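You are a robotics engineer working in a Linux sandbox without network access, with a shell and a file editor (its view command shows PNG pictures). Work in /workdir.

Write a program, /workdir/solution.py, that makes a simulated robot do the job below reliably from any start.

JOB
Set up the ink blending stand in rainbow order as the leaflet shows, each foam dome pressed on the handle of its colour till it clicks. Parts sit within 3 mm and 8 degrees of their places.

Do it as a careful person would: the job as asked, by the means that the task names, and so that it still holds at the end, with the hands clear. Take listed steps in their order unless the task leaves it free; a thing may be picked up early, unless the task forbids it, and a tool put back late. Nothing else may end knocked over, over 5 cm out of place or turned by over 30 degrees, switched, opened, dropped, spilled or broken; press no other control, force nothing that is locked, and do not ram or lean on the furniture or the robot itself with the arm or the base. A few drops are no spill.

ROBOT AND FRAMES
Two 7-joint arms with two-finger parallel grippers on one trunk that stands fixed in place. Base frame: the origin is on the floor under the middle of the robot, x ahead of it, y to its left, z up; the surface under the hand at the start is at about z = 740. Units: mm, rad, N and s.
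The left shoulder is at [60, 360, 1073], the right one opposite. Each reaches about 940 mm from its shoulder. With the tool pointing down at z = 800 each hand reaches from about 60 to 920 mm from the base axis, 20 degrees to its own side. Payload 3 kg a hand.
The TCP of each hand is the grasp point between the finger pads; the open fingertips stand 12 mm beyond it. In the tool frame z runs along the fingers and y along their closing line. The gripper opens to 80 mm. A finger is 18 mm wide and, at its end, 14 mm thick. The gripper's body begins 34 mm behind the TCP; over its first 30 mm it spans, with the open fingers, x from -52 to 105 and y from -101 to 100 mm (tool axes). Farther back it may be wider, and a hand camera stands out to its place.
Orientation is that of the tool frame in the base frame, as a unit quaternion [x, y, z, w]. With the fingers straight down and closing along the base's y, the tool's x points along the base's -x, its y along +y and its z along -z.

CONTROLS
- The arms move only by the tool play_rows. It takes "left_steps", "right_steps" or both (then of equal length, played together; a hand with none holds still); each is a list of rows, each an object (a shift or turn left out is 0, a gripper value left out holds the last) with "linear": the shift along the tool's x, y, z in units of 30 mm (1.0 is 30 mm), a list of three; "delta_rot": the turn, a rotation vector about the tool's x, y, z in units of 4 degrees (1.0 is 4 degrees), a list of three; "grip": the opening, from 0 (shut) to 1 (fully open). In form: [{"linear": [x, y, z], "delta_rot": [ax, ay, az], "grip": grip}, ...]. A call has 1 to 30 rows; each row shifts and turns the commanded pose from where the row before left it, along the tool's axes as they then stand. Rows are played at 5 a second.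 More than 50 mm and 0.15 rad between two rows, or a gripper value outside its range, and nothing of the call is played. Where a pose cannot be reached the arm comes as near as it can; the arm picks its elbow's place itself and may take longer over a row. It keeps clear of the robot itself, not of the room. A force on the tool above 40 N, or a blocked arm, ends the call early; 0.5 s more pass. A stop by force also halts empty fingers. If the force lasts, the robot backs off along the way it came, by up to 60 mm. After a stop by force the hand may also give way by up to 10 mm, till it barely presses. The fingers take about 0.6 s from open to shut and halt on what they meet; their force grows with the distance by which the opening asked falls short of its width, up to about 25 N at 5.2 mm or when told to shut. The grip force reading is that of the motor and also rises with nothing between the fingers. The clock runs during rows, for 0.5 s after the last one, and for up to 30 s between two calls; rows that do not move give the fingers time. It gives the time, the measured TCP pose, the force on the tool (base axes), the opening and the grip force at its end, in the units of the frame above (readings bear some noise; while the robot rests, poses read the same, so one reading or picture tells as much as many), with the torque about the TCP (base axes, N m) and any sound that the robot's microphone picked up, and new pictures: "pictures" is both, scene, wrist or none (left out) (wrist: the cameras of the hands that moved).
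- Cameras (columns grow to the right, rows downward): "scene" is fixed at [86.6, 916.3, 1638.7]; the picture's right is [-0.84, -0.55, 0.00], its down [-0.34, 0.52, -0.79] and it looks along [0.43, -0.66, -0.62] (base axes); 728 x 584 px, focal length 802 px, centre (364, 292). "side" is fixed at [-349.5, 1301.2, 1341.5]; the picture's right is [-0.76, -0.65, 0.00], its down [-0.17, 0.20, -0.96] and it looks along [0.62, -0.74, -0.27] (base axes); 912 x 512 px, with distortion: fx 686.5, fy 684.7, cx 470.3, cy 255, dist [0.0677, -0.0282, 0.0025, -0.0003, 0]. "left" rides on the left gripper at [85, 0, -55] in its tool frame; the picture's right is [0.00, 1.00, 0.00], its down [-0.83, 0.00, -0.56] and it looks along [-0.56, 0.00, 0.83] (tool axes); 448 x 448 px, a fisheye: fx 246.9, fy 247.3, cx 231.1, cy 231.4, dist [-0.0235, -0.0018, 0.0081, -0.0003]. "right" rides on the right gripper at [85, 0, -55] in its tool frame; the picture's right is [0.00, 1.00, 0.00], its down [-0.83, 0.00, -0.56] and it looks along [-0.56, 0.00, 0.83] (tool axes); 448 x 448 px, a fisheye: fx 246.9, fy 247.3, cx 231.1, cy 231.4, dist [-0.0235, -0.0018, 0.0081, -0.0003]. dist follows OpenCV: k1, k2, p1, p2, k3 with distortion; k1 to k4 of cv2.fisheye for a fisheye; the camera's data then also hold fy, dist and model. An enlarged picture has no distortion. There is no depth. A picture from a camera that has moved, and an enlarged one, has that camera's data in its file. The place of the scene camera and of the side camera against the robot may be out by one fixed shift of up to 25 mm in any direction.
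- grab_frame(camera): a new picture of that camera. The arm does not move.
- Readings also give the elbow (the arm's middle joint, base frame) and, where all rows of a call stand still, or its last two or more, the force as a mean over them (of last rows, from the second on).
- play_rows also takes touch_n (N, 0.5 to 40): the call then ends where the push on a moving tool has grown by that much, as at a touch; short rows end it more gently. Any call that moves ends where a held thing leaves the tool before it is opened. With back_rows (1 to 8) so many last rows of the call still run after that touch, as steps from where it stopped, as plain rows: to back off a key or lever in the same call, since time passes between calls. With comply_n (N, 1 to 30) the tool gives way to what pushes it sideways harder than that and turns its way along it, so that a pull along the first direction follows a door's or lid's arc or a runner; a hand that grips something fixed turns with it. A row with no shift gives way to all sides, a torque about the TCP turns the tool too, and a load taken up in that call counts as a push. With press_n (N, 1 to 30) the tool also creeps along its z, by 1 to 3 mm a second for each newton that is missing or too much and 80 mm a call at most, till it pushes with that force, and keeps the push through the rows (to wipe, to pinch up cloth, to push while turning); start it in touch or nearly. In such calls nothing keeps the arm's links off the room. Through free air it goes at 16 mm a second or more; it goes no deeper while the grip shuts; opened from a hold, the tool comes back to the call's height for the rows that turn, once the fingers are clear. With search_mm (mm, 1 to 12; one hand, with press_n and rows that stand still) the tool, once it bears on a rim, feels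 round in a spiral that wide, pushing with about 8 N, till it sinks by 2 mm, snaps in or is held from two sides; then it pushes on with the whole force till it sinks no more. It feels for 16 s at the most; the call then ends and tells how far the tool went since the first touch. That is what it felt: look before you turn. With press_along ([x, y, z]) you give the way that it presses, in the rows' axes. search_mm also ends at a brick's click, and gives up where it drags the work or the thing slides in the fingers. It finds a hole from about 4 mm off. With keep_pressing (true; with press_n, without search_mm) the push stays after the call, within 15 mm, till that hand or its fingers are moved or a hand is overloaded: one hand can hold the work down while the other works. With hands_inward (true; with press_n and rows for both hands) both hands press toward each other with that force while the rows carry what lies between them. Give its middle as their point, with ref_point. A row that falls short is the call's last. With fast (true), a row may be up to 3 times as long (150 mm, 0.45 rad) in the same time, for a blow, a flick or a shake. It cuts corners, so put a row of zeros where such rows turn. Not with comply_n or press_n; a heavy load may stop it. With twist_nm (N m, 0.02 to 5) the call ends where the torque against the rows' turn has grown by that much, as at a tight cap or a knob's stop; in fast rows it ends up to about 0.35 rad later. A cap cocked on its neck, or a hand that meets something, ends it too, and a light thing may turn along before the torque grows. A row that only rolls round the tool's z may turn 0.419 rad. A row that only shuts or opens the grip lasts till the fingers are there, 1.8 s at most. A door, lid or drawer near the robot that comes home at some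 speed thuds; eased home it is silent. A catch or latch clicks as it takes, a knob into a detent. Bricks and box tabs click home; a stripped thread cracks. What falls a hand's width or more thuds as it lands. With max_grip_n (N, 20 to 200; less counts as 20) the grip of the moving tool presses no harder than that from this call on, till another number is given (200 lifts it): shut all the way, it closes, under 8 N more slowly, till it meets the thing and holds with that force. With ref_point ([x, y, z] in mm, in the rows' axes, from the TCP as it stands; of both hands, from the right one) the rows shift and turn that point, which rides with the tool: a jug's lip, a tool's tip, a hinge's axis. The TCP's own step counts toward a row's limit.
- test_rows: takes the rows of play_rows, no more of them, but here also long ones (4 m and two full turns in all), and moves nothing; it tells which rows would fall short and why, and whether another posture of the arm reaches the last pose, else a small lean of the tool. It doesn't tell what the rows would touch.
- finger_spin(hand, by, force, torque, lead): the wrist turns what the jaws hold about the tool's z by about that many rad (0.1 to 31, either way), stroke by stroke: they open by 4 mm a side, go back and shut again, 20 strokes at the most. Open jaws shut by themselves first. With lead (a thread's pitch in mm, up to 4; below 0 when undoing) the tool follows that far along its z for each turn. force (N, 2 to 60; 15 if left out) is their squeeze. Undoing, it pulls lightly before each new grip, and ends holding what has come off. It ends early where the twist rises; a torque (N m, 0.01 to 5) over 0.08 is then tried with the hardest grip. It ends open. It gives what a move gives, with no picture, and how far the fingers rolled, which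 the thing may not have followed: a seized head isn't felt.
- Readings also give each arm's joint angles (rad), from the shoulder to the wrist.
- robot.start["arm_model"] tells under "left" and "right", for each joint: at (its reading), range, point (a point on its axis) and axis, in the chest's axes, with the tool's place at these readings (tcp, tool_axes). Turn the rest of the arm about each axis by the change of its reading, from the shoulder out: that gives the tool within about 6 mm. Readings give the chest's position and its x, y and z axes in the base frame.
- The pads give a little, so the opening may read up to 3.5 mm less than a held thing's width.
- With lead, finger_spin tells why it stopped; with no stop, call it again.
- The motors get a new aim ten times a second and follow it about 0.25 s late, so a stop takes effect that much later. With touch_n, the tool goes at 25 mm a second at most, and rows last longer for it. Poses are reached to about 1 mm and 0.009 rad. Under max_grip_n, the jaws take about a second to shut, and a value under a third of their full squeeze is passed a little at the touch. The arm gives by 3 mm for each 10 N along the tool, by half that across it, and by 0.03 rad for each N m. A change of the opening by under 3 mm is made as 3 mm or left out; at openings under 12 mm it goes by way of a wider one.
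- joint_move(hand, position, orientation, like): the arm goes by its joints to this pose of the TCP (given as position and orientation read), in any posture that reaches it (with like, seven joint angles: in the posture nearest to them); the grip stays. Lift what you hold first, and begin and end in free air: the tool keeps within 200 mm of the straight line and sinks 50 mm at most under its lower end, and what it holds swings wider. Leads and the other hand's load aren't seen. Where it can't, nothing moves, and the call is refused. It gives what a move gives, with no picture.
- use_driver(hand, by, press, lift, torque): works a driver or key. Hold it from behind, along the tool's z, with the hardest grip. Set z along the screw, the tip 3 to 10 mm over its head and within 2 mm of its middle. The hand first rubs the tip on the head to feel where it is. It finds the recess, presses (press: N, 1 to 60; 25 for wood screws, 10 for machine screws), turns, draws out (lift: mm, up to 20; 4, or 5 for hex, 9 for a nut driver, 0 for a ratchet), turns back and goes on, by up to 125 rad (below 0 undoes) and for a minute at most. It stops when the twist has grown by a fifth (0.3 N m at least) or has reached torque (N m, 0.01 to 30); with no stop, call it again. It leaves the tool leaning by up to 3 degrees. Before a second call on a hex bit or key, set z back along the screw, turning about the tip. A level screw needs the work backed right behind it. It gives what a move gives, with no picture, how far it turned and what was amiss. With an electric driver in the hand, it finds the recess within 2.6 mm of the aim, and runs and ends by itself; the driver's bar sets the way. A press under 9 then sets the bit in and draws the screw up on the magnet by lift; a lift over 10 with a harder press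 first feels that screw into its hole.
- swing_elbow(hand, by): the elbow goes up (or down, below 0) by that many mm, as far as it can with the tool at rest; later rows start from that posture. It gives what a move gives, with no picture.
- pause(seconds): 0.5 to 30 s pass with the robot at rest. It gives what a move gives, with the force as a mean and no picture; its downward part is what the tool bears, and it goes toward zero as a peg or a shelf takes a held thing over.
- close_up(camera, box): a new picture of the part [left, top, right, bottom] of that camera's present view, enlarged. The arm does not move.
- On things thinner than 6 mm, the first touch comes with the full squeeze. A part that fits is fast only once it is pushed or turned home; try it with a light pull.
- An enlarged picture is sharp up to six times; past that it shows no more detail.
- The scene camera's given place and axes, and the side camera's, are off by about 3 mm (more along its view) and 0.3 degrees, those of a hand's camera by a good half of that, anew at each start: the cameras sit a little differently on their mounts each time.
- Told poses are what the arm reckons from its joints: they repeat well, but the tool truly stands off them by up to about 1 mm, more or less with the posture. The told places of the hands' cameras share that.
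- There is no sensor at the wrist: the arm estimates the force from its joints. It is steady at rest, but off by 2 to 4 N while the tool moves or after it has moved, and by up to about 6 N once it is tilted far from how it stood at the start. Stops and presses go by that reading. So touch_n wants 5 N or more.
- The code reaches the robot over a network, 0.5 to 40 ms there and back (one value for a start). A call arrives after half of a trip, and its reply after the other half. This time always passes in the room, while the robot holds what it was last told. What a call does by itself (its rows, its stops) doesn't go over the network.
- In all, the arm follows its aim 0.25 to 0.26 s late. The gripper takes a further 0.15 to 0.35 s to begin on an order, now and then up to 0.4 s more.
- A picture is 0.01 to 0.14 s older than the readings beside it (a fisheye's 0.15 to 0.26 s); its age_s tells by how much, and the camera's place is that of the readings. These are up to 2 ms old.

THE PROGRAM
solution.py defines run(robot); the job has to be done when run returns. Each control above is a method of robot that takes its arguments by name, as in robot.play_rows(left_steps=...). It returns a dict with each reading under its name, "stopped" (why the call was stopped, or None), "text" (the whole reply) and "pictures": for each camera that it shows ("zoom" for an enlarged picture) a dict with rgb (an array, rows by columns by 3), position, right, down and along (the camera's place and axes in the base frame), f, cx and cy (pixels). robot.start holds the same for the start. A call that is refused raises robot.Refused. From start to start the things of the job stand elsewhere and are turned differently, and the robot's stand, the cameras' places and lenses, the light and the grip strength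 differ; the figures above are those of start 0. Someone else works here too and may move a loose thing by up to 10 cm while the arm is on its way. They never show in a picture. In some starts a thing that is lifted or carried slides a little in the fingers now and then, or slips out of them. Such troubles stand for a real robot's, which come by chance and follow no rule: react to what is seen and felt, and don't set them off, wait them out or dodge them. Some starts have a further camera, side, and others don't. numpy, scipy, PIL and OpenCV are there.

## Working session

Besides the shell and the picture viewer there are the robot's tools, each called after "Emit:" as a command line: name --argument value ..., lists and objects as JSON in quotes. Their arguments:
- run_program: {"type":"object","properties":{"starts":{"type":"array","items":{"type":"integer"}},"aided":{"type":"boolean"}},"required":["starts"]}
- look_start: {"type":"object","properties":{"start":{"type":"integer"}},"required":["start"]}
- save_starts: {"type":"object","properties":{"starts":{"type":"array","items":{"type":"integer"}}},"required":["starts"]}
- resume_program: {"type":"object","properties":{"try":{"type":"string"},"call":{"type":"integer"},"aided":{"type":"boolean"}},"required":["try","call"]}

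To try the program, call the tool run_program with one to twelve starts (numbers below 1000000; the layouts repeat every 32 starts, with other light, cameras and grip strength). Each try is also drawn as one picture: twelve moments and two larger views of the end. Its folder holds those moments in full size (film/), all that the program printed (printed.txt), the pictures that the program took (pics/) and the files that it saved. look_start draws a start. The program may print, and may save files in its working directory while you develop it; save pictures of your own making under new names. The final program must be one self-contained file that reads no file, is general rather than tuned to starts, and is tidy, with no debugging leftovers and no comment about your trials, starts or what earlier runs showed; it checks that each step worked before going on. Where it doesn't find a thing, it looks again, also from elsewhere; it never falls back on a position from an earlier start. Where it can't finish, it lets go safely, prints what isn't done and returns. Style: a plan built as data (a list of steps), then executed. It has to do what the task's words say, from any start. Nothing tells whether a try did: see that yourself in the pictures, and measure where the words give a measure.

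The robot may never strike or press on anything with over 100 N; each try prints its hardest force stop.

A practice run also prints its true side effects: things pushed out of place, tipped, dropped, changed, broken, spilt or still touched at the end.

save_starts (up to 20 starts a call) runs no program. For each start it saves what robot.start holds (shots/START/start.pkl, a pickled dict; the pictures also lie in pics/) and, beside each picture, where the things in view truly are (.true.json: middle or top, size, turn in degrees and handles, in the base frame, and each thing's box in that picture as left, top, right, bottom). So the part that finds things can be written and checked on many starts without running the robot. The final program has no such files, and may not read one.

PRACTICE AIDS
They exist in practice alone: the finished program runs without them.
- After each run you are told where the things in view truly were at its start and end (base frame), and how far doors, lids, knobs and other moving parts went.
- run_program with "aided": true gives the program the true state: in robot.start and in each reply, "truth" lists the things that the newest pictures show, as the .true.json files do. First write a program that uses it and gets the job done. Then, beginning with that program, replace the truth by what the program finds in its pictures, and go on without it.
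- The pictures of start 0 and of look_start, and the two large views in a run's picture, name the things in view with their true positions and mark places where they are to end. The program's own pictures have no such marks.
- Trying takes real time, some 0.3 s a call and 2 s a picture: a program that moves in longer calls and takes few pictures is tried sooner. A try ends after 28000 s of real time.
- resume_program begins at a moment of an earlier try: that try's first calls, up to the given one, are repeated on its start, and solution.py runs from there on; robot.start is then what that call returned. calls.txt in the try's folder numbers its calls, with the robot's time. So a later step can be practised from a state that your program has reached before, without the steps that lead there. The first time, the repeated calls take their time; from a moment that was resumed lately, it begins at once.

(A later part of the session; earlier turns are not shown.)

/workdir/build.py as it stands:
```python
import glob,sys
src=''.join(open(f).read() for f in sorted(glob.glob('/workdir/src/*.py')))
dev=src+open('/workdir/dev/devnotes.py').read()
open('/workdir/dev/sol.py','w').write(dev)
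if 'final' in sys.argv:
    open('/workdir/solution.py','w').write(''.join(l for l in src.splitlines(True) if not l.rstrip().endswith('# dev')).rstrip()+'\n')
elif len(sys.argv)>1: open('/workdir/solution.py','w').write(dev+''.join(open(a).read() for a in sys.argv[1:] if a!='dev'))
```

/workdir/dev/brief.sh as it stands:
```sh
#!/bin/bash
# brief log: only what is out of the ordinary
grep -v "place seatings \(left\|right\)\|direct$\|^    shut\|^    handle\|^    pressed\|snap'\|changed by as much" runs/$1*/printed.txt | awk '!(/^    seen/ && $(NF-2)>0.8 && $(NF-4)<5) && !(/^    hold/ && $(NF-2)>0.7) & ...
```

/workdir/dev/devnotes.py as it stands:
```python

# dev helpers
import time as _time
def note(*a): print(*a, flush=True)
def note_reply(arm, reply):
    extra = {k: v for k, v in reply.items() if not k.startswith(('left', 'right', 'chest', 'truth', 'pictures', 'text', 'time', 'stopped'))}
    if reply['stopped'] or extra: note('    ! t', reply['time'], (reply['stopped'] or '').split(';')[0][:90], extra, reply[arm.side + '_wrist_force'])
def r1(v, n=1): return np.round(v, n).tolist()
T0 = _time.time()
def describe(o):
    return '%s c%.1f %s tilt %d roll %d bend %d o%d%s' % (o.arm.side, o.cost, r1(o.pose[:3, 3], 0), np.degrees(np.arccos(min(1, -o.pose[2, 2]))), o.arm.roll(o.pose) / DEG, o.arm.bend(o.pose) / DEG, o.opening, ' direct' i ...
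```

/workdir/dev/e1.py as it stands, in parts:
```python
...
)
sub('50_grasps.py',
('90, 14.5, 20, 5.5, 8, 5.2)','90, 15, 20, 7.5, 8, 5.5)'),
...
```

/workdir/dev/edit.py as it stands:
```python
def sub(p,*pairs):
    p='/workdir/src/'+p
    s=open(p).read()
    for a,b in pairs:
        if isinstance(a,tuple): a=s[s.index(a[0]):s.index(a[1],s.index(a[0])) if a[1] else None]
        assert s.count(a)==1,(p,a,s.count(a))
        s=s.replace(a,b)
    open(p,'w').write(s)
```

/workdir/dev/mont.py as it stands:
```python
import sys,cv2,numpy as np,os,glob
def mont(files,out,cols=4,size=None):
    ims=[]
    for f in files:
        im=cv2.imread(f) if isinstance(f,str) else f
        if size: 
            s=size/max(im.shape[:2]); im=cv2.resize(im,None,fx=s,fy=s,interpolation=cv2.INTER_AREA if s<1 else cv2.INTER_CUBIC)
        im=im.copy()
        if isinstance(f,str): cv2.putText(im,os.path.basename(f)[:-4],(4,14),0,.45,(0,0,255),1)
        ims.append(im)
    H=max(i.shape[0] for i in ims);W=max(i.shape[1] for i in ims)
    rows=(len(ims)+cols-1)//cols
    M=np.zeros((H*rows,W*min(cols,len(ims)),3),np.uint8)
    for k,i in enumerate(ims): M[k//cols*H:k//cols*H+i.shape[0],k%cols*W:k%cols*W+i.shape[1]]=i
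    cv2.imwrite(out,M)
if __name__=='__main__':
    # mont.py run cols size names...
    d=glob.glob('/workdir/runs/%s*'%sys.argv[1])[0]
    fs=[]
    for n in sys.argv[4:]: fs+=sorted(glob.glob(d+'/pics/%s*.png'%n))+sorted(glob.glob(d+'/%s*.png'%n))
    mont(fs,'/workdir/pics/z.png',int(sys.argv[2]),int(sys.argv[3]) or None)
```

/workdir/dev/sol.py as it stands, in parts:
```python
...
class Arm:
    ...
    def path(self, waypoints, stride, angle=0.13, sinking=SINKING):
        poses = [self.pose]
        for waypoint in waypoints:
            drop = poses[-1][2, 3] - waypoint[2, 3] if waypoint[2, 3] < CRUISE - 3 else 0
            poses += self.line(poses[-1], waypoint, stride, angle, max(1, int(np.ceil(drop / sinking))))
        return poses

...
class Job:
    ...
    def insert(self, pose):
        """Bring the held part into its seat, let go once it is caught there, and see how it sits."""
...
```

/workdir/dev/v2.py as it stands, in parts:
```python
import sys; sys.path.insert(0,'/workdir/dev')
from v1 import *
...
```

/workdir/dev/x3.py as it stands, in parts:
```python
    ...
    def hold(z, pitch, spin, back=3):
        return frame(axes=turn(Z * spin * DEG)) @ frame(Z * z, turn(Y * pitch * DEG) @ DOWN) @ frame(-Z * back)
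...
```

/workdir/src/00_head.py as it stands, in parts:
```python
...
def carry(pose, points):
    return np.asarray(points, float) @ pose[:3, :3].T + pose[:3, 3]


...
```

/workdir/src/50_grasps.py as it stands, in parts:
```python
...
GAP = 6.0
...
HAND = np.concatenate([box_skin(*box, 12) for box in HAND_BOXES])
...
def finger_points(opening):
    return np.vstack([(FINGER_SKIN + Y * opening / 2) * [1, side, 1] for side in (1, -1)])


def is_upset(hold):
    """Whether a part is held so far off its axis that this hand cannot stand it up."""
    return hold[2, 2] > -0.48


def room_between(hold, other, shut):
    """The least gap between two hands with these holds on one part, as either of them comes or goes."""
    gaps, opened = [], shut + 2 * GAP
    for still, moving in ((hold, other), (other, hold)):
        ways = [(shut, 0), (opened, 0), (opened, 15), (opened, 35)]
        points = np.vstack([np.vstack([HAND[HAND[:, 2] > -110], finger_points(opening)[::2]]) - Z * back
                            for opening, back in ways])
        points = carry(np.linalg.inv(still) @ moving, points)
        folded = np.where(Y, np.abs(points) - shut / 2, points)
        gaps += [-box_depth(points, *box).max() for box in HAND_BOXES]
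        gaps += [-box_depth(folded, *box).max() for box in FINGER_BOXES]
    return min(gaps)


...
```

```bash
cd /workdir && cat > /tmp/e.py <<'EOF'
import sys; sys.path.insert(0,'/workdir/dev')
from edit import sub
sub('50_grasps.py',
(('    gaps, opened = [], shut','        points = carry(np.linalg.inv(still)'),'''    gaps, opened = [], finger_points(shut + 2 * GAP)[::3]
    hand = np.vstack([HAND[HAND[:, 2] > -110][::2], opened])
    skin = np.vstack([finger_points(shut)[::2], hand, opened - Z * 12, opened - Z * 26])
    for still, moving in ((hold, other), (other, hold)):
'''),('@ moving, points)','@ moving, skin)'))
EOF
python3 /tmp/e.py && python3 build.py dev/x_flip.py && python3 dev/v2.py 0
```

```text
0 i180@477,-326:r c6.9 t6 p174 HO 1s | i180@383,18:l c6.7 t0 p180 HO 1s | i180@523,151:r c8.2 t6 p173 HO 1s | i90@525,-279:l c8.5 t24 p114 HO 3s | i90@579,-191:l c13.9 t15 p102 HO 11s | i90@462,-320:l c8.1 t29 p119 HO 3s | h83@449,-301:r c6.5 t1 p84 HO 7s | h83@746,-164:r c11.5 t6 p89 HO 6s | h83@663,8:r c12.0 t12 p96 HO 4s | d180@415,17:r c6.2 t0 p180 HO 2s | d180@739,-213:r c6.4 t0 p180 HO 1s | d180@473,-225:r c6.2 t0 p180 HO 2s | d90@460,-284:l c8.7 t24 p114 HO 3s | d90@593,-202:NONE 0s | d90@515,-307:l c8.6 t36 p126 HO 3s
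```

Emit:
run_program --starts '[0,2,4,6]'

```text
start 0: the program crashed; ended at 454 s after 331 calls; force stops 0; side effects: bl dome red is still touched; picture: runs/017_start0/film.png
truly, at the start (base frame, mm): blending stand middle [571.0, -97.0, 754.0], turned 179.0 degrees; blending ink middle [870.0, -477.0, 752.0], turned -58.0 degrees; blending handle middle [625.0, 225.0, 783.0], turned -137.0 degrees; blending ink middle [615.0, -428.0, 761.0], turned -30.0 degrees; blending handle middle [777.0, 415.0, 774.0], turned 91.0 degrees; blending ink middle [536.0, -543.0, 752.0], turned -32.0 degrees; blending handle middle [677.0, 288.0, 783.0], turned -90.0 degrees; blending ink middle [696.0, -473.0, 761.0], turned 165.0 degrees; blending handle middle [669.0, 54.0, 774.0], turned -89.0 degrees; blending ink middle [541.0, -213.0, 752.0], turned -135.0 degrees; blending handle middle [677.0, 220.0, 783.0], turned -90.0 degrees; blending ink middle [714.0, -342.0, 761.0], turned 18.0 degrees; blending handle middle [664.0, 360.0, 774.0], turned -112.0 degrees; foam dome middle [525.0, -364.0, 751.0], turned 83.0 degrees; foam dome middle [863.0, 249.0, 751.0], turned 28.0 degrees; foam dome middle [600.0, -332.0, 760.0], turned -90.0 degrees
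truly, at the end (base frame, mm): blending stand middle [571.0, -100.0, 754.0], turned 178.0 degrees; blending ink middle [702.0, -71.0, 762.0], turned -92.0 degrees; blending handle middle [700.0, -138.0, 782.0], turned -173.0 degrees; blending ink middle [650.0, -68.0, 762.0], turned -92.0 degrees; blending handle middle [777.0, 415.0, 774.0], turned 91.0 degrees; blending ink middle [536.0, -543.0, 752.0], turned -32.0 degrees; blending handle middle [677.0, 288.0, 783.0], turned -90.0 degrees; blending ink middle [696.0, -473.0, 761.0], turned 165.0 degrees; blending handle middle [669.0, 54.0, 774.0], turned -89.0 degrees; blending ink middle [541.0, -213.0, 752.0], turned -135.0 degrees; blending handle middle [677.0, 220.0, 783.0], turned -90.0 degrees; blending ink middle [714.0, -342.0, 761.0], turned 18.0 degrees; blending handle middle [664.0, 360.0, 774.0], turned -112.0 degrees; foam dome middle [520.0, 12.0, 913.0], turned -136.0 degrees; foam dome middle [863.0, 249.0, 751.0], turned 28.0 degrees; foam dome middle [601.0, -332.0, 760.0], turned -90.0 degrees
3.9  {'stops so far': 6} [-0.2, 1.0, 1.8]
    seen red dome [540.7, -351.5, 763.6] tilt 163.2 sup 0.81 moved 0.4
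    ! t 406.2  {'stops so far': 6} [-2.0, 0.4, 1.8]
    ! t 407.3  {'stops so far': 6} [-0.3, 1.4, 0.9]
    ! t 408.4  {'stops so far': 6} [-0.4, 2.2, 1.9]
    ! t 409.5  {'stops so far': 6} [-0.5, 1.3, 1.6]
    ! t 411.6  {'stops so far': 6} [0.0, -0.4, 1.3]
    ! t 413.5  {'stops so far': 6} [-0.2, 0.0, 1.4]
    shut 24.3 10.5 at [0.4, -0.3, 0.7]
    ! t 415.2  {'stops so far': 6} [-0.1, -1.1, -0.3]
    hold [-2.7, -1.0, 8.1] [-3.0, -1.1, 8.3] axis [13.9, -3.4] was [-2.3, 0.7, -2.2] sup 0.44 w 24.3
    ! t 423.0  {'stops so far': 6} [1.8, -4.2, -1.1]
    hold [-2.1, -0.3, -1.4] [-1.1, -0.3, -2.1] axis [12.0, -0.3] was [-2.3, 0.7, -2.2] sup 0.88 w 24.3
    hand over [2.2, -1.7, -1.8, 2.3, 0.2, 0.3, -2.6] [-0.05, 1.0, 0.08] [-0.07, -0.99, 0.09]
    ! t 428.9  {'stops so far': 6} [-1.6, -2.9, -5.6]
    ! t 430.3  {'stops so far': 6} [-2.3, -1.4, -4.1]
    ! t 432.8  {'stops so far': 6} [-1.8, -0.9, -3.2]
    ! t 434.5  {'stops so far': 6} [-3.1, -1.5, -3.2]
    taken True [-0.5, 0.1, 0.5] 25.0 25.6 [-3.1, -1.5, -3.2] [4.0, -6.8, -1.8]
    ! t 435.4  {'stops so far': 6} [2.7, -3.7, -1.3]
    ! t 437.6  {'stops so far': 6} [2.9, -5.5, -1.7]
    ! t 444.5  {'stops so far': 6} [-0.6, 1.6, 2.4]
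    ! t 446.2  {'stops so far': 6} [-0.8, 0.4, 1.2]
    unwind right [2.0, 0.8, -2.3, 2.7, 0.6, 1.1, -0.8]
    unwound [0.2, -0.6, -0.5, 2.7, -0.3, 1.0, -0.1] [399.6, -480.3, 1030.2] None
    ! t 453.7  {'stops so far': 6} [-0.4, 0.5, 0.2]
    hold [0.8, -0.1, 12.0] [0.2, -0.0, 12.4] axis [-0.0, 0.2] was [-0.1, 1.2, 14.1] sup 0.96 w 24.3
Traceback (most recent call last):
  File "solution.py", line 1907, in run
    getattr(job, step)(*arguments)
    ~~~~~~~~~~~~~~~~~~^^^^^^^^^^^^
  File "solution.py", line 1835, in seat
    self.move(part, True)
    ~~~~~~~~~^^^^^^^^^^^^
  File "solution.py", line 1770, in move
    self.deliver(grasp.direct)
    ~~~~~~~~~~~~^^^^^^^^^^^^^^
  File "solution.py", line 1753, in deliver
    for rated, act in [(Planner.seatings, self.insert)] * direct + [(Planner.standings, self.put_down)]:
                      ~~~~~~~~~~~~~~~~~~~~~~~~~~~~~~~~~~^~~~~~~~
TypeError: can't multiply sequence by non-int of type 'numpy.bool'

start 2: the program crashed; ended at 171 s after 89 calls; force stops 0; side effects: bl ink red is still touched; picture: runs/017_start2/film.png
truly, at the start (base frame, mm): blending stand middle [573.0, -84.0, 754.0], turned -10.0 degrees; blending ink middle [702.0, -255.0, 752.0], turned -128.0 degrees; blending handle middle [605.0, 109.0, 783.0], turned 110.0 degrees; blending ink middle [673.0, -522.0, 761.0], turned -90.0 degrees; blending handle middle [793.0, 302.0, 774.0], turned 151.0 degrees; blending ink middle [559.0, -559.0, 761.0], turned -136.0 degrees; blending handle middle [677.0, 238.0, 783.0], turned -90.0 degrees; blending ink middle [688.0, -380.0, 761.0], turned -91.0 degrees; blending handle middle [740.0, 21.0, 754.0], turned -168.0 degrees; blending ink middle [726.0, -582.0, 757.0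], turned 51.0 degrees; blending handle middle [622.0, 168.0, 783.0], turned -107.0 degrees; blending ink middle [673.0, -450.0, 761.0], turned -92.0 degrees; blending handle middle [907.0, 166.0, 774.0], turned -89.0 degrees; foam dome middle [599.0, -456.0, 760.0], turned -8.0 degrees; foam dome middle [653.0, 295.0, 757.0], turned 71.0 degrees; foam dome middle [520.0, -465.0, 751.0], turned -123.0 degrees
truly, at the end (base frame, mm): blending stand middle [573.0, -84.0, 754.0], turned -10.0 degrees; blending ink middle [523.0, -19.0, 900.0], turned 125.0 degrees; blending handle middle [605.0, 109.0, 783.0], turned 110.0 degrees; blending ink middle [673.0, -522.0, 761.0], turned -90.0 degrees; blending handle middle [793.0, 302.0, 774.0], turned 151.0 degrees; blending ink middle [559.0, -559.0, 761.0], turned -136.0 degrees; blending handle middle [677.0, 238.0, 783.0], turned -90.0 degrees; blending ink middle [688.0, -380.0, 761.0], turned -91.0 degrees; blending handle middle [740.0, 21.0, 754.0], turned -168.0 degrees; blending ink middle [726.0, -582.0, 757.0], turned 51.0 degrees; blending handle middle [622.0, 168.0, 783.0], turned -107.0 degrees; blending ink middle [673.0, -450.0, 761.0], turned -92.0 degrees; blending handle middle [907.0, 166.0, 774.0], turned -89.0 degrees; foam dome middle [599.0, -456.0, 760.0], turned -8.0 degrees; foam dome middle [653.0, 295.0, 757.0], turned 71.0 degrees; foam dome middle [520.0, -465.0, 751.0], turned -123.0 degrees
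.0] tilt 0 roll -2 bend 34 o48 direct
    seen red ink [702.1, -255.2, 739.9] tilt 0.3 sup 1.0 moved 0.3
    shut 35.0 43.7 at [-0.1, -0.6, -0.3]
    hold [-0.7, -0.1, 26.2] [-0.7, -0.1, 26.3] axis [0.5, 0.3] was [-0.5, 0.2, 26.7] sup 0.9 w 35.0
    hold [-0.8, 0.0, 26.2] [-0.9, 0.0, 26.2] axis [0.7, 0.1] was [-0.7, -0.1, 26.3] sup 0.75 w 35.0
    hand over [-0.8, 1.0, 1.2, 2.3, 1.4, 0.7, -3.5] [0.0, 1.0, -0.01] [0.0, -1.0, 0.0]
    taken True [0.2, -0.0, 0.2] 36.0 35.0 [4.3, 0.2, 1.3] [-2.8, 2.4, -4.9]
    hold [-0.7, 0.6, -8.2] [-0.3, 0.6, -8.5] axis [1.9, -0.4] was [0.1, 0.2, -7.1] sup 1.0 w 36.0
    ! t 89.0 stopped in row 16 (left hand): the force on the tool changed by as much as was asked {} [2.2, 2.4, 1.3]
UPSET done
red ink  t 91.9 q3 [-0.8, 0.9] real 165
    studied red ink [449.0, 155.0, 749.0] 3 sup [1.0] ([448.8, 154.9, 751.2], [0.0, -0.0, -1.0])
    grasp left c6.7 [449.0, 155.0, 754.0] tilt 0 roll 118 bend 9 o48 direct
    seen red ink [449.0, 155.2, 763.6] tilt 178.1 sup 1.0 moved 0.5
    grasp left c6.1 [449.0, 155.0, 755.0] tilt 1 roll 118 bend 10 o48 direct
    seen red ink [448.5, 155.0, 763.5] tilt 178.6 sup 1.0 moved 0.5
    shut 36.0 43.9 at [-0.5, 0.5, 0.4]
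    hold [0.9, 0.2, -9.2] [0.3, 0.2, -8.8] axis [-0.3, -0.3] was [0.5, -0.7, -8.6] sup 1.0 w 36.0
    hold [-1.6, 0.2, -7.2] [0.1, 0.2, -8.3] axis [6.3, 1.2] was [0.3, 0.2, -8.8] sup 0.65 w 36.0
    hand over [0.9, 0.5, -0.5, 2.3, 2.0, 1.6, -3.2] [0.01, -1.0, 0.0] [-0.08, 0.99, 0.08]
    taken True [0.5, -0.0, 1.5] 35.7 36.0 [4.1, 1.3, -2.9] [-2.4, 0.8, -2.5]
    hold [2.4, -2.8, 27.2] [1.1, -2.8, 28.0] axis [1.6, 8.4] was [1.4, -2.3, 27.0] sup 0.92 w 35.7
Traceback (most recent call last):
  File "solution.py", line 1907, in run
    getattr(job, step)(*arguments)
    ~~~~~~~~~~~~~~~~~~^^^^^^^^^^^^
  File "solution.py", line 1835, in seat
    self.move(part, True)
    ~~~~~~~~~^^^^^^^^^^^^
  File "solution.py", line 1770, in move
    self.deliver(grasp.direct)
    ~~~~~~~~~~~~^^^^^^^^^^^^^^
  File "solution.py", line 1753, in deliver
    for rated, act in [(Planner.seatings, self.insert)] * direct + [(Planner.standings, self.put_down)]:
                      ~~~~~~~~~~~~~~~~~~~~~~~~~~~~~~~~~~^~~~~~~~
TypeError: can't multiply sequence by non-int of type 'numpy.bool'

start 4: the program crashed; ended at 177 s after 89 calls; force stops 0; side effects: bl ink red is still touched; picture: runs/017_start4/film.png
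truly, at the start (base frame, mm): blending stand middle [595.0, -233.0, 754.0], turned -25.0 degrees; blending ink middle [761.0, -485.0, 761.0], turned 134.0 degrees; blending handle middle [664.0, 5.0, 783.0], turned -93.0 degrees; blending ink middle [712.0, -614.0, 761.0], turned -153.0 degrees; blending handle middle [855.0, 14.0, 774.0], turned 90.0 degrees; blending ink middle [723.0, -723.0, 752.0], turned 69.0 degrees; blending handle middle [671.0, 140.0, 783.0], turned -93.0 degrees; blending ink middle [643.0, -456.0, 761.0], turned 149.0 degrees; blending handle middle [706.0, 239.0, 774.0], turned -54.0 degrees; blending ink middle [785.0, -404.0, 752.0], turned 17.0 degrees; blending handle middle [624.0, 147.0, 783.0], turned 88.0 degrees; blending ink middle [619.0, -553.0, 761.0], turned -70.0 degrees; blending handle middle [763.0, 166.0, 783.0], turned 30.0 degrees; foam dome middle [544.0, -448.0, 757.0], turned -75.0 degrees; foam dome middle [540.0, 176.0, 757.0], turned -9.0 degrees; foam dome middle [548.0, -537.0, 758.0], turned -12.0 degrees
truly, at the end (base frame, mm): blending stand middle [595.0, -233.0, 754.0], turned -25.0 degrees; blending ink middle [520.0, -19.0, 900.0], turned -73.0 degrees; blending handle middle [664.0, 5.0, 783.0], turned -93.0 degrees; blending ink middle [712.0, -614.0, 761.0], turned -153.0 degrees; blending handle middle [855.0, 14.0, 774.0], turned 90.0 degrees; blending ink middle [723.0, -723.0, 752.0], turned 69.0 degrees; blending handle middle [671.0, 140.0, 783.0], turned -93.0 degrees; blending ink middle [643.0, -456.0, 761.0], turned 149.0 degrees; blending handle middle [706.0, 239.0, 774.0], turned -54.0 degrees; blending ink middle [785.0, -404.0, 752.0], turned 17.0 degrees; blending handle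 middle [624.0, 147.0, 783.0], turned 88.0 degrees; blending ink middle [619.0, -553.0, 761.0], turned -70.0 degrees; blending handle middle [763.0, 166.0, 783.0], turned 30.0 degrees; foam dome middle [544.0, -448.0, 757.0], turned -75.0 degrees; foam dome middle [540.0, 176.0, 757.0], turned -9.0 degrees; foam dome middle [548.0, -537.0, 758.0], turned -12.0 degrees
 [0.6, 0.3, 28.0] [0.5, 0.3, 28.0] axis [0.0, -0.3] was [0.6, -0.4, 27.6] sup 1.0 w 35.3
    hold [0.9, 0.4, 27.5] [0.3, 0.4, 27.9] axis [0.2, -0.5] was [0.5, 0.3, 28.0] sup 0.63 w 35.3
    hand over [-0.8, 1.0, 1.2, 2.3, 1.4, 0.7, -3.3] [0.01, 1.0, 0.0] [0.0, -1.0, -0.0]
    taken True [0.3, 0.2, -0.5] 36.0 35.3 [-0.1, -4.4, 1.5] [-2.3, -1.0, -3.6]
    hold [-0.6, -0.3, -8.3] [-0.2, -0.3, -8.6] axis [2.5, 0.2] was [0.3, -1.2, -7.1] sup 0.9 w 36.0
    ! t 85.4 stopped in row 16 (left hand): the force on the tool changed by as much as was asked {} [0.0, -0.6, 1.2]
UPSET done
red ink  t 88.6 q3 [-2.0, 0.8] real 160
    studied red ink [450.0, -12.0, 749.0] 3 sup [0.85] ([448.2, -13.4, 753.1], [-0.01, 0.01, -1.0])
    grasp left c6.8 [448.0, -13.0, 756.0] tilt 0 roll 59 bend 21 o48 direct
    seen red ink [451.4, -14.0, 765.0] tilt 174.8 sup 1.0 moved 3.1
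    grasp left c6.0 [450.0, -13.0, 756.0] tilt 0 roll 59 bend 19 o48 direct
    seen red ink [450.1, -13.7, 764.3] tilt 178.7 sup 1.0 moved 1.5
    shut 36.0 24.1 at [-0.5, 0.0, -0.2]
    hold [-0.6, -0.2, -10.0] [-0.9, -0.1, -9.8] axis [2.2, 0.0] was [-0.7, 0.2, -9.2] sup 1.0 w 36.0
    hold [-2.7, -0.5, -8.3] [-1.2, -0.5, -9.2] axis [8.5, -2.1] was [-0.9, -0.1, -9.8] sup 0.63 w 36.0
    hand over [2.2, -1.7, -1.8, 2.4, 0.1, 0.2, -2.2] [-0.01, -1.0, 0.01] [-0.0, 0.99, 0.14]
    taken True [-0.5, 0.3, 1.5] 36.5 36.0 [-0.6, -2.3, -4.7] [-1.9, -0.5, -0.8]
    unwind left [2.0, 0.8, -2.3, 2.7, 0.6, 1.1, -0.8]
    unwound [0.1, -0.6, -0.4, 2.7, -0.3, 1.0, -0.1] [400.2, 480.0, 1030.4] None
    hold [-0.7, -2.1, 26.3] [0.1, -2.2, 25.8] axis [-1.5, 7.1] was [-0.4, -2.2, 27.1] sup 0.78 w 36.4
Traceback (most recent call last):
  File "solution.py", line 1907, in run
    getattr(job, step)(*arguments)
    ~~~~~~~~~~~~~~~~~~^^^^^^^^^^^^
  File "solution.py", line 1835, in seat
    self.move(part, True)
    ~~~~~~~~~^^^^^^^^^^^^
  File "solution.py", line 1770, in move
    self.deliver(grasp.direct)
    ~~~~~~~~~~~~^^^^^^^^^^^^^^
  File "solution.py", line 1753, in deliver
    for rated, act in [(Planner.seatings, self.insert)] * direct + [(Planner.standings, self.put_down)]:
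                      ~~~~~~~~~~~~~~~~~~~~~~~~~~~~~~~~~~^~~~~~~~
TypeError: can't multiply sequence by non-int of type 'numpy.bool'

start 6: the program crashed; ended at 184 s after 92 calls; force stops 0; side effects: bl ink red is still touched; picture: runs/017_start6/film.png
truly, at the start (base frame, mm): blending stand middle [623.0, -102.0, 754.0], turned 12.0 degrees; blending ink middle [839.0, -500.0, 757.0], turned 85.0 degrees; blending handle middle [741.0, 173.0, 783.0], turned -85.0 degrees; blending ink middle [723.0, -472.0, 761.0], turned -90.0 degrees; blending handle middle [694.0, 387.0, 754.0], turned -28.0 degrees; blending ink middle [699.0, -586.0, 752.0], turned -18.0 degrees; blending handle middle [729.0, 308.0, 783.0], turned -85.0 degrees; blending ink middle [697.0, -312.0, 761.0], turned -132.0 degrees; blending handle middle [858.0, 346.0, 754.0], turned 131.0 degrees; blending ink middle [549.0, -511.0, 752.0], turned 113.0 degrees; blending handle middle [735.0, 240.0, 783.0], turned -85.0 degrees; blending ink middle [722.0, -378.0, 761.0], turned -47.0 degrees; blending handle middle [827.0, 261.0, 783.0], turned -148.0 degrees; foam dome middle [592.0, -432.0, 756.0], turned -97.0 degrees; foam dome middle [798.0, 44.0, 751.0], turned -139.0 degrees; foam dome middle [630.0, -338.0, 760.0], turned 58.0 degrees
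truly, at the end (base frame, mm): blending stand middle [623.0, -102.0, 754.0], turned 12.0 degrees; blending ink middle [523.0, -15.0, 902.0], turned -55.0 degrees; blending handle middle [741.0, 173.0, 783.0], turned -85.0 degrees; blending ink middle [723.0, -472.0, 761.0], turned -90.0 degrees; blending handle middle [694.0, 387.0, 754.0], turned -28.0 degrees; blending ink middle [699.0, -586.0, 752.0], turned -18.0 degrees; blending handle middle [729.0, 308.0, 783.0], turned -85.0 degrees; blending ink middle [697.0, -312.0, 761.0], turned -132.0 degrees; blending handle middle [858.0, 346.0, 754.0], turned 131.0 degrees; blending ink middle [549.0, -511.0, 752.0], turned 113.0 degrees; blending handle middle [735.0, 240.0, 783.0], turned -85.0 degrees; blending ink middle [722.0, -378.0, 761.0], turned -47.0 degrees; blending handle middle [827.0, 261.0, 783.0], turned -148.0 degrees; foam dome middle [592.0, -432.0, 756.0], turned -97.0 degrees; foam dome middle [798.0, 44.0, 751.0], turned -139.0 degrees; foam dome middle [630.0, -338.0, 760.0], turned 58.0 degrees
o48 direct
    seen red ink [834.9, -500.5, 745.0] tilt 20.7 sup 0.91 moved 0.3
    shut 35.1 30.2 at [0.3, -0.1, 0.4]
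    hold [10.1, 0.3, 31.0] [10.2, 0.3, 30.9] axis [-19.5, -0.6] was [10.5, 0.1, 27.9] sup 0.89 w 35.1
    hold [10.0, 0.3, 30.1] [8.3, 0.3, 31.1] axis [-17.0, -0.3] was [10.2, 0.3, 30.9] sup 0.81 w 35.1
    hand over [-0.8, 1.1, 1.2, 2.2, 1.2, 0.8, -3.4] [-0.1, 0.98, 0.14] [-0.08, -0.99, 0.09]
    taken True [-0.0, 0.6, -0.1] 36.0 35.1 [2.4, 0.9, 2.3] [-0.5, 0.7, 3.1]
    hold [0.7, -0.3, -8.5] [-0.0, -0.3, -8.1] axis [1.0, 0.3] was [-0.2, -1.3, -6.5] sup 1.0 w 36.0
    ! t 96.1 stopped in row 16 (left hand): the force on the tool changed by as much as was asked {} [1.1, 1.1, 2.3]
UPSET done
red ink  t 99.3 q3 [-0.4, 0.7] real 180
    studied red ink [353.0, -61.0, 750.0] 3 sup [0.98] ([351.5, -61.5, 752.4], [0.0, -0.01, -1.0])
    grasp left c6.8 [351.0, -61.0, 755.0] tilt 0 roll 56 bend 16 o48 direct
    seen red ink [352.5, -61.9, 765.0] tilt 175.1 sup 1.0 moved 1.3
    grasp left c6.0 [352.0, -61.0, 756.0] tilt 1 roll 56 bend 16 o48 direct
    seen red ink [351.9, -60.9, 764.9] tilt 179.0 sup 1.0 moved 1.2
    shut 36.0 30.1 at [-0.2, -0.5, -0.5]
    hold [0.0, -0.1, -10.8] [-0.4, -0.1, -10.5] axis [2.0, -1.1] was [-0.2, 0.6, -9.5] sup 1.0 w 36.0
    hold [-2.1, -0.2, -9.0] [-0.6, -0.2, -10.0] axis [8.9, -2.9] was [-0.4, -0.1, -10.5] sup 0.59 w 36.0
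    hand over [0.6, 0.4, -0.2, 2.3, 1.9, 1.5, -3.2] [-0.0, -1.0, 0.02] [-0.03, 0.99, 0.14]
    taken True [-0.4, 0.6, 0.8] 36.7 36.0 [1.6, 0.5, -3.5] [0.7, -0.5, 4.2]
    hold [-1.3, -1.6, 25.3] [0.6, -1.7, 24.2] axis [-2.4, 5.8] was [0.2, -1.5, 26.7] sup 0.92 w 35.8
Traceback (most recent call last):
  File "solution.py", line 1907, in run
    getattr(job, step)(*arguments)
    ~~~~~~~~~~~~~~~~~~^^^^^^^^^^^^
  File "solution.py", line 1835, in seat
    self.move(part, True)
    ~~~~~~~~~^^^^^^^^^^^^
  File "solution.py", line 1770, in move
    self.deliver(grasp.direct)
    ~~~~~~~~~~~~^^^^^^^^^^^^^^
  File "solution.py", line 1753, in deliver
    for rated, act in [(Planner.seatings, self.insert)] * direct + [(Planner.standings, self.put_down)]:
                      ~~~~~~~~~~~~~~~~~~~~~~~~~~~~~~~~~~^~~~~~~~
TypeError: can't multiply sequence by non-int of type 'numpy.bool'
```

```bash
cd /workdir && python3 - <<'EOF'
import sys; sys.path.insert(0,'dev')
from edit import sub
sub('50_grasps.py',('    return hold[2, 2] > -0.48','    return bool(hold[2, 2] > -0.48)'))
s=open('dev/devnotes.py').read()
s=s.replace("def note(*a): print(*a, flush=True)","""import builtins as _b
def note(*a):
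    with open('log.txt', 'a') as f: _b.print(*a, file=f)
def print(*a):
    note(*a)
    if not str(a[0]).startswith('Setback'): _b.print(*a)""").replace("'time', 'stopped'))","'time', 'stop'))")
open('dev/devnotes.py','w').write(s)
s=open('dev/brief.sh').read().replace('printed.txt','log.txt'); open('dev/brief.sh','w').write(s)
EOF
grep -v "stops so far" runs/017_start0/printed.txt | cut -c1-150 | sed -n 1,100p
```

```text
UPSET red ink head
    grasp right c2.2 [868.0, -477.0, 768.0] tilt 14 roll -4 bend 42 o48 direct
    seen red ink [869.9, -477.5, 739.2] tilt 0.3 sup 1.0 moved 0.6
    grasp right c2.9 [870.0, -478.0, 769.0] tilt 20 roll -4 bend 37 o48 direct
    seen red ink [870.0, -477.3, 739.0] tilt 0.2 sup 1.0 moved 0.3
    shut 35.2 24.6 at [-0.4, 0.8, -0.0]
    hold [11.9, -0.2, 27.9] [13.2, -0.2, 27.0] axis [-26.2, -0.2] was [10.3, -0.8, 27.5] sup 0.85 w 35.2
    hold [10.1, 3.2, 28.2] [10.4, 3.2, 28.0] axis [-21.6, -6.7] was [13.2, -0.2, 27.0] sup 0.6 w 35.2
    hand over [-0.4, 0.7, 0.7, 2.1, 1.6, 1.3, -3.3] [-0.11, 0.97, 0.2] [0.03, -0.98, 0.19]
    taken True [-0.4, -0.4, 0.3] 39.7 35.2 [0.7, -4.1, -6.3] [0.6, -4.9, -1.1]
    hold [-3.2, 0.2, -8.5] [-1.5, 0.2, -9.5] axis [6.0, 0.1] was [0.1, -0.3, -7.8] sup 1.0 w 35.8
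    ! t 86.8 stopped in row 16 (left hand): the force on the tool changed by as much as was asked {} [1.3, -0.5, -2.1]
UPSET done
red ink  t 90.1 q3 [-0.7, 0.3] real 159
    studied red ink [428.0, 82.0, 750.0] 3 sup [1.0] ([426.3, 81.7, 753.3], [0.0, -0.0, -1.0])
    grasp right c6.7 [426.0, 82.0, 756.0] tilt 0 roll -44 bend 24 o48 direct
    seen red ink [426.7, 81.9, 763.5] tilt 177.4 sup 1.0 moved 1.9
    grasp right c6.1 [426.0, 82.0, 755.0] tilt 2 roll -44 bend 28 o48 direct
    seen red ink [426.3, 81.4, 763.2] tilt 178.9 sup 1.0 moved 0.7
    shut 35.8 24.9 at [0.6, -0.4, -0.0]
    hold [0.8, -0.2, -9.7] [0.4, -0.2, -9.5] axis [-1.3, 0.2] was [0.7, 0.7, -9.0] sup 1.0 w 35.8
Setback: the other hand cannot get at the red ink
    hold [1.0, -0.0, -9.8] [0.6, -0.0, -9.6] axis [-1.4, -0.1] was [0.4, -0.2, -9.5] sup 1.0 w 35.8
    hold [1.4, 0.0, -10.8] [0.1, 0.1, -9.9] axis [3.1, 3.2] was [0.6, -0.0, -9.6] sup 0.77 w 35.8
    hand over [-1.0, 1.7, 1.3, 2.4, -0.0, 0.1, -2.4] [0.0, 1.0, -0.01] [0.02, -1.0, 0.08]
    taken True [-0.4, -0.6, 0.4] 36.8 35.8 [-3.9, -2.5, -5.7] [3.7, -4.4, -1.9]
    stuck right [518.8, -195.4, 946.1] for [519.4, -199.7, 945.4] [-1.5, 1.5, 1.3, 2.5, 0.2, 0.6, -2.5]
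Setback: the right arm did not get there: stopped in row 8 (right hand): the arm was blocked; the commanded pose is now the measured one
    hold [-1.6, 1.6, 25.6] [-4.1, 1.6, 27.0] axis [-3.0, -4.3] was [-0.1, 1.0, 26.9] sup 1.0 w 35.8
    stuck right [518.9, -195.4, 946.5] for [400.0, -480.0, 1030.0] [-1.5, 1.5, 1.3, 2.5, 0.2, 0.6, -2.5]
    unwind right [-1.5, 1.5, 1.3, 2.5, 0.2, 0.6, -2.5]
    unwound [-1.5, 1.5, 1.3, 2.5, 0.2, 0.6, -2.5] [519.0, -195.1, 945.6] stopped (right hand): the arm was blocked; the commanded pose is now the meas
    out of reach: left c1.1 [425.0, -247.0, 767.0] tilt 5 roll 11 bend 42 o0
    stuck right [519.0, -194.9, 945.9] for [400.0, -480.0, 1030.0] [-1.5, 1.5, 1.3, 2.5, 0.2, 0.6, -2.5]
    unwind right [-1.5, 1.5, 1.3, 2.5, 0.2, 0.6, -2.5]
    unwound [-1.5, 1.5, 1.3, 2.5, 0.2, 0.6, -2.5] [519.4, -195.5, 944.7] stopped (right hand): the arm was blocked; the commanded pose is now the meas
    out of reach: left c1.1 [419.0, -251.0, 767.0] tilt 5 roll 102 bend 33 o0
    stuck right [519.3, -195.4, 944.7] for [400.0, -480.0, 1030.0] [-1.5, 1.5, 1.3, 2.5, 0.2, 0.6, -2.5]
    unwind right [-1.5, 1.5, 1.3, 2.5, 0.2, 0.6, -2.5]
    unwound [0.2, -0.6, -0.5, 2.7, -0.3, 1.0, -0.1] [399.6, -479.9, 1030.2] None
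    place standings left c1.2 [425.0, 89.0, 767.0] tilt 5 roll -10 bend 15 o0
    hold [-1.6, 1.8, 26.0] [-3.4, 1.8, 27.1] axis [-2.9, -4.1] was [-4.1, 1.6, 27.0] sup 1.0 w 35.8
red ink  t 183.4 q3 [-2.0, -0.5] real 334
    grasp right c0.8 [424.0, 85.0, 767.0] tilt 0 roll -6 bend 25 o48 direct
    seen red ink [423.1, 86.2, 739.5] tilt 0.1 sup 1.0 moved 1.6
    grasp right c0.0 [423.0, 86.0, 766.0] tilt 0 roll -6 bend 25 o48 direct
    seen red ink [423.0, 86.6, 739.6] tilt 0.4 sup 1.0 moved 0.4
    shut 35.2 24.6 at [-0.4, 0.2, 0.4]
    hold [0.1, 0.1, 27.5] [0.1, 0.1, 27.5] axis [0.2, -0.2] was [0.2, -0.4, 27.4] sup 1.0 w 35.2
    place seatings right c0.9 [702.0, -65.0, 776.0] tilt 0 roll 19 bend 42 o0
    place seatings right c0.0 [701.0, -65.0, 777.0] tilt 0 roll 19 bend 42 o0
    hold [0.1, 0.2, 27.5] [0.1, 0.2, 27.5] axis [0.2, -0.2] was [0.1, 0.1, 27.5] sup 1.0 w 35.2
    place seatings right c0.0 [701.0, -65.0, 777.0] tilt 0 roll 19 bend 42 o0
    down nudge 0.0 [-0.1, 0.1, -0.2] F [-0.5, 1.3, 1.0] click False w 35.2
    result red ink True [0.1, 0.3, 0.3] tilt 0.4 sup 1.0
UPSET orange ink side
    grasp right c1.9 [613.0, -428.0, 775.0] tilt 4 roll 23 bend 18 o48 direct
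    seen orange ink [614.9, -427.7, 748.4] tilt 0.4 sup 1.0 moved 0.1
    grasp right c1.6 [615.0, -428.0, 775.0] tilt 0 roll 22 bend 24 o48 direct
    seen orange ink [614.9, -427.7, 748.2] tilt 0.4 sup 1.0 moved 0.2
    shut 35.2 25.6 at [0.0, -0.7, -0.7]
    hold [-0.1, -0.2, 26.0] [-0.5, -0.2, 26.3] axis [0.2, 0.0] was [-0.5, 0.2, 26.3] sup 0.87 w 35.2
    stuck right [399.6, -372.1, 915.1] for [400.0, -372.0, 850.0] [0.7, -0.6, -1.1, 3.0, -2.7, 0.4, 2.1]
Setback: the right arm did not get there: out of reach
    hold [-0.5, -0.0, 25.8] [-0.7, -0.0, 25.9] axis [0.4, 0.2] was [-0.5, -0.2, 26.3] sup 0.69 w 35.2
    place standings right c0.9 [448.0, 203.0, 766.0] tilt 0 roll -11 bend 39 o0
    hold [-0.5, -0.4, 26.3] [-0.7, -0.4, 26.4] axis [0.5, 0.1] was [-0.7, -0.0, 25.9] sup 0.68 w 35.2
orange ink  t 255.9 q3 [-1.0, -0.4] real 451
    grasp right c1.3 [448.0, 204.0, 767.0] tilt 0 roll -11 bend 38 o48 direct
    seen orange ink [447.7, 203.7, 739.4] tilt 0.6 sup 1.0 moved 0.9
    grasp right c1.2 [448.0, 204.0, 766.0] tilt 0 roll -10 bend 38 o48 direct
    seen orange ink [447.7, 203.6, 739.3] tilt 0.4 sup 0.92 moved 0.2
    shut 35.2 24.8 at [0.2, -0.1, -0.2]
    hold [-0.1, -0.3, 26.9] [-0.3, -0.3, 27.0] axis [0.5, 0.2] was [-0.1, 0.2, 26.8] sup 0.69 w 35.2
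    place seatings right c2.2 [649.0, -64.0, 782.0] tilt 0 roll -72 bend 37 o0
    place seatings right c1.4 [649.0, -65.0, 782.0] tilt 0 roll -72 bend 37 o0
    hold [0.9, -0.1, 26.5] [0.3, -0.1, 26.9] axis [-0.1, 0.1] was [-0.3, -0.3, 27.0] sup 0.65 w 35.2
    place seatings right c1.3 [649.0, -65.0, 782.0] tilt 0 roll -72 bend 36 o0
    down nudge 0.0 [0.4, 0.6, -0.3] F [0.8, 1.1, 0.4] click False w 35.2
    stand [0.1, -3.4, -0.2] sup 0.96
    result orange ink True [0.3, -0.6, 0.6] tilt 0.2 sup 0.96
UPSET red handle side
    grasp left c2.0 [625.0, 226.0, 812.0] tilt 9 roll 22 bend 44 o43 direct
    seen red handle [625.5, 225.6, 749.1] tilt 0.1 sup 0.96 moved 1.5
    grasp left c1.2 [626.0, 226.0, 810.0] tilt 9 roll 22 bend 44 o43 direct
    seen red handle [625.6, 225.5, 749.0] tilt 0.1 sup 0.99 moved 0.1
    shut 30.7 25.5 at [0.1, -0.3, 0.5]
    hold [-10.0, 0.3, 60.9] [-9.9, 0.3, 60.8] axis [9.5, -0.0] was [-10.2, 0.3, 61.0] sup 0.96 w 30.7
    stuck left [448.1, 179.9, 914.8] for [448.0, 180.0, 850.0] [1.7, -1.0, -1.7, 2.8, -2.9, 0.8, 1.8]
Setback: the left arm did not get there: out of reach
    hold [-10.3, 0.3, 61.0] [-10.0, 0.3, 60.9] axis [9.4, 0.0] was [-9.9, 0.3, 60.8] sup 0.73 w 30.7
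    out of reach: left c1.1 [424.0, -276.0, 802.0] tilt 9 roll 43 bend 66 o0
    place standings left c1.1 [424.0, 60.0, 802.0] tilt 9 roll 42 bend 33 o0
    hold [-10.3, 0.1, 61.1] [-10.2, 0.1, 61.0] axis [9.5, 0.1] was [-10.0, 0.3, 60.9] sup 0.99 w 30.7
red handle  t 320.8 q3 [-1.9, -0.9] real 569
    grasp right c0.1 [424.0, 60.0, 800.0] tilt 0 roll -25 bend 26 o43 direct
    seen red handle [423.1, 59.2, 739.4] tilt 0.3 sup 1.0 moved 1.3
    grasp right c0.0 [423.0, 59.0, 799.0] tilt 0 roll -25 bend 26 o43 direct
    seen red handle [423.5, 59.5, 739.4] tilt 0.5 sup 0.99 moved 0.5
    shut 31.0 24.8 at [0.9, 0.5, -0.1]
```

```bash
cd /workdir && ls runs/017_start0/film; grep -n "" runs/017_start0/calls.txt | sed -n 84,100p | cut -c1-150; grep "stopped\|stuck" runs/017_start0/printed.txt | cut -c1-220 | head -12; grep -v "stops so far" runs/017_start0/printed.txt | cut -c1-150 | sed -n '107,200p' | grep -v "place seat\|seen"
```

```text
00_0s.png
01_32s.png
02_62s.png
03_87s.png
04_117s.png
05_142s.png
06_180s.png
07_215s.png
08_268s.png
09_315s.png
10_393s.png
11_454s.png
84:84 133.7 s test_rows
85:85 133.7 s test_rows
86:86 133.7 s test_rows
87:87 133.7 s test_rows
88:88 133.7 s test_rows
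89:89 133.7 s test_rows
90:90 133.7 s test_rows
91:91 133.7 s test_rows
92:92 133.7 s test_rows
93:93 133.7 s test_rows
94:94 133.7 s test_rows
95:95 133.8 s test_rows
96:96 133.8 s test_rows
97:97 133.8 s test_rows
98:98 133.8 s test_rows
99:99 133.8 s test_rows
100:100 133.8 s test_rows
    ! t 86.8 stopped in row 16 (left hand): the force on the tool changed by as much as was asked {} [1.3, -0.5, -2.1]
    ! t 158.8 stopped in row 8 (right hand): the arm was blocked {'the right forearm leant on something, up to 19 N': '', 'stops so far': 1} [3.8, -4.9, -2.4]
    stuck right [518.8, -195.4, 946.1] for [519.4, -199.7, 945.4] [-1.5, 1.5, 1.3, 2.5, 0.2, 0.6, -2.5]
Setback: the right arm did not get there: stopped in row 8 (right hand): the arm was blocked; the commanded pose is now the measured one
    ! t 162.0 stopped in row 3 (right hand): the arm was blocked {'the right forearm leant on something, up to 21 N': '', 'stops so far': 2} [2.3, -6.3, -1.2]
    stuck right [518.9, -195.4, 946.5] for [400.0, -480.0, 1030.0] [-1.5, 1.5, 1.3, 2.5, 0.2, 0.6, -2.5]
    unwound [-1.5, 1.5, 1.3, 2.5, 0.2, 0.6, -2.5] [519.0, -195.1, 945.6] stopped (right hand): the arm was blocked; the commanded pose is now the measured one
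    ! t 164.0 stopped in row 3 (right hand): the arm was blocked {'the right forearm leant on something, up to 31 N': '', 'stops so far': 4} [1.5, -5.0, -1.4]
    stuck right [519.0, -194.9, 945.9] for [400.0, -480.0, 1030.0] [-1.5, 1.5, 1.3, 2.5, 0.2, 0.6, -2.5]
    unwound [-1.5, 1.5, 1.3, 2.5, 0.2, 0.6, -2.5] [519.4, -195.5, 944.7] stopped (right hand): the arm was blocked; the commanded pose is now the measured one
    ! t 165.9 stopped in row 3 (right hand): the arm was blocked (forearm on something outside) {'the right forearm leant on something, up to 30 N': '', 'stops so far': 6} [2.2, -4.5, -1.0]
    stuck right [519.3, -195.4, 944.7] for [400.0, -480.0, 1030.0] [-1.5, 1.5, 1.3, 2.5, 0.2, 0.6, -2.5]
    result red handle True [0.0, 0.2, -0.4] tilt 0.8 sup 0.95
UPSET red dome head
    grasp right c3.3 [524.0, -365.0, 757.0] tilt 6 roll -16 bend 22 o43 direct
    grasp right c7.5 [525.0, -365.0, 757.0] tilt 3 roll -32 bend 14 o43
    grasp right c0.3 [524.0, -365.0, 755.0] tilt 0 roll -33 bend 12 o43 direct
    shut 24.0 12.1 at [-0.1, -0.2, 0.1]
    hold [0.6, -0.1, 14.0] [0.2, -0.1, 14.3] axis [-1.0, -0.5] was [-0.2, 0.1, 14.6] sup 1.0 w 24.0
    stuck right [522.8, -222.4, 915.2] for [520.0, 0.0, 945.0] [1.6, 0.2, -1.3, 2.4, 0.4, 0.7, -0.9]
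Setback: the right arm did not get there: stopped in row 10 (right hand): the held thing left the tool; the commanded pose is now the measured one
Setback: the red dome has left the fingers
red dome  t 376.2 q3 [-1.1, -1.3] real 656
    studied red dome [540.0, -348.0, 765.0] 3 sup [0.86, 0.99] ([540.1, -354.4, 751.4], [-0.04, -0.29, -0.96])
    grasp right c8.3 [540.0, -353.0, 761.0] tilt 7 roll 15 bend 9 o43 direct
    grasp right c7.2 [540.0, -354.0, 761.0] tilt 6 roll 14 bend 10 o43 direct
    shut 24.3 10.5 at [0.4, -0.3, 0.7]
    hold [-2.7, -1.0, 8.1] [-3.0, -1.1, 8.3] axis [13.9, -3.4] was [-2.3, 0.7, -2.2] sup 0.44 w 24.3
    hold [-2.1, -0.3, -1.4] [-1.1, -0.3, -2.1] axis [12.0, -0.3] was [-2.3, 0.7, -2.2] sup 0.88 w 24.3
    hand over [2.2, -1.7, -1.8, 2.3, 0.2, 0.3, -2.6] [-0.05, 1.0, 0.08] [-0.07, -0.99, 0.09]
    taken True [-0.5, 0.1, 0.5] 25.0 25.6 [-3.1, -1.5, -3.2] [4.0, -6.8, -1.8]
    unwind right [2.0, 0.8, -2.3, 2.7, 0.6, 1.1, -0.8]
    unwound [0.2, -0.6, -0.5, 2.7, -0.3, 1.0, -0.1] [399.6, -480.3, 1030.2] None
    hold [0.8, -0.1, 12.0] [0.2, -0.0, 12.4] axis [-0.0, 0.2] was [-0.1, 1.2, 14.1] sup 0.96 w 24.3
Traceback (most recent call last):
  File "solution.py", line 1907, in run
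    getattr(job, step)(*arguments)
    ~~~~~~~~~~~~~~~~~~^^^^^^^^^^^^
  File "solution.py", line 1835, in seat
    self.move(part, True)
    ~~~~~~~~~^^^^^^^^^^^^
  File "solution.py", line 1770, in move
    self.deliver(grasp.direct)
    ~~~~~~~~~~~~^^^^^^^^^^^^^^
  File "solution.py", line 1753, in deliver
    for rated, act in [(Planner.seatings, self.insert)] * direct + [(Planner.standings, self.put_down)]:
                      ~~~~~~~~~~~~~~~~~~~~~~~~~~~~~~~~~~^~~~~~~~
TypeError: can't multiply sequence by non-int of type 'numpy.bool'
```

```bash
cd /workdir && python3 - <<'EOF'
import sys; sys.path.insert(0,'dev')
from mont import mont
mont(['runs/017_start0/film/05_142s.png','runs/017_start0/film/06_180s.png','start0/pics/000_side.png'],'pics/z.png',3,440)
EOF
grep -n "play_rows\|joint_move" runs/017_start0/calls.txt | sed -n 44,62p | cut -c1-120
```

```text
67:67 133.6 s play_rows
109:109 135.5 s play_rows
113:113 141.7 s play_rows
116:116 147.4 s play_rows
117:117 148.8 s play_rows
118:118 149.9 s play_rows
119:119 151.0 s play_rows
120:120 152.1 s play_rows
121:121 154.6 s play_rows
122:122 155.7 s play_rows
123:123 156.8 s play_rows
124:124 158.8 s play_rows
126:126 162.0 s play_rows
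127:127 163.0 s joint_move
129:129 164.0 s play_rows
130:130 164.9 s joint_move
132:132 165.9 s play_rows
133:133 170.8 s joint_move
135:135 177.4 s play_rows
```

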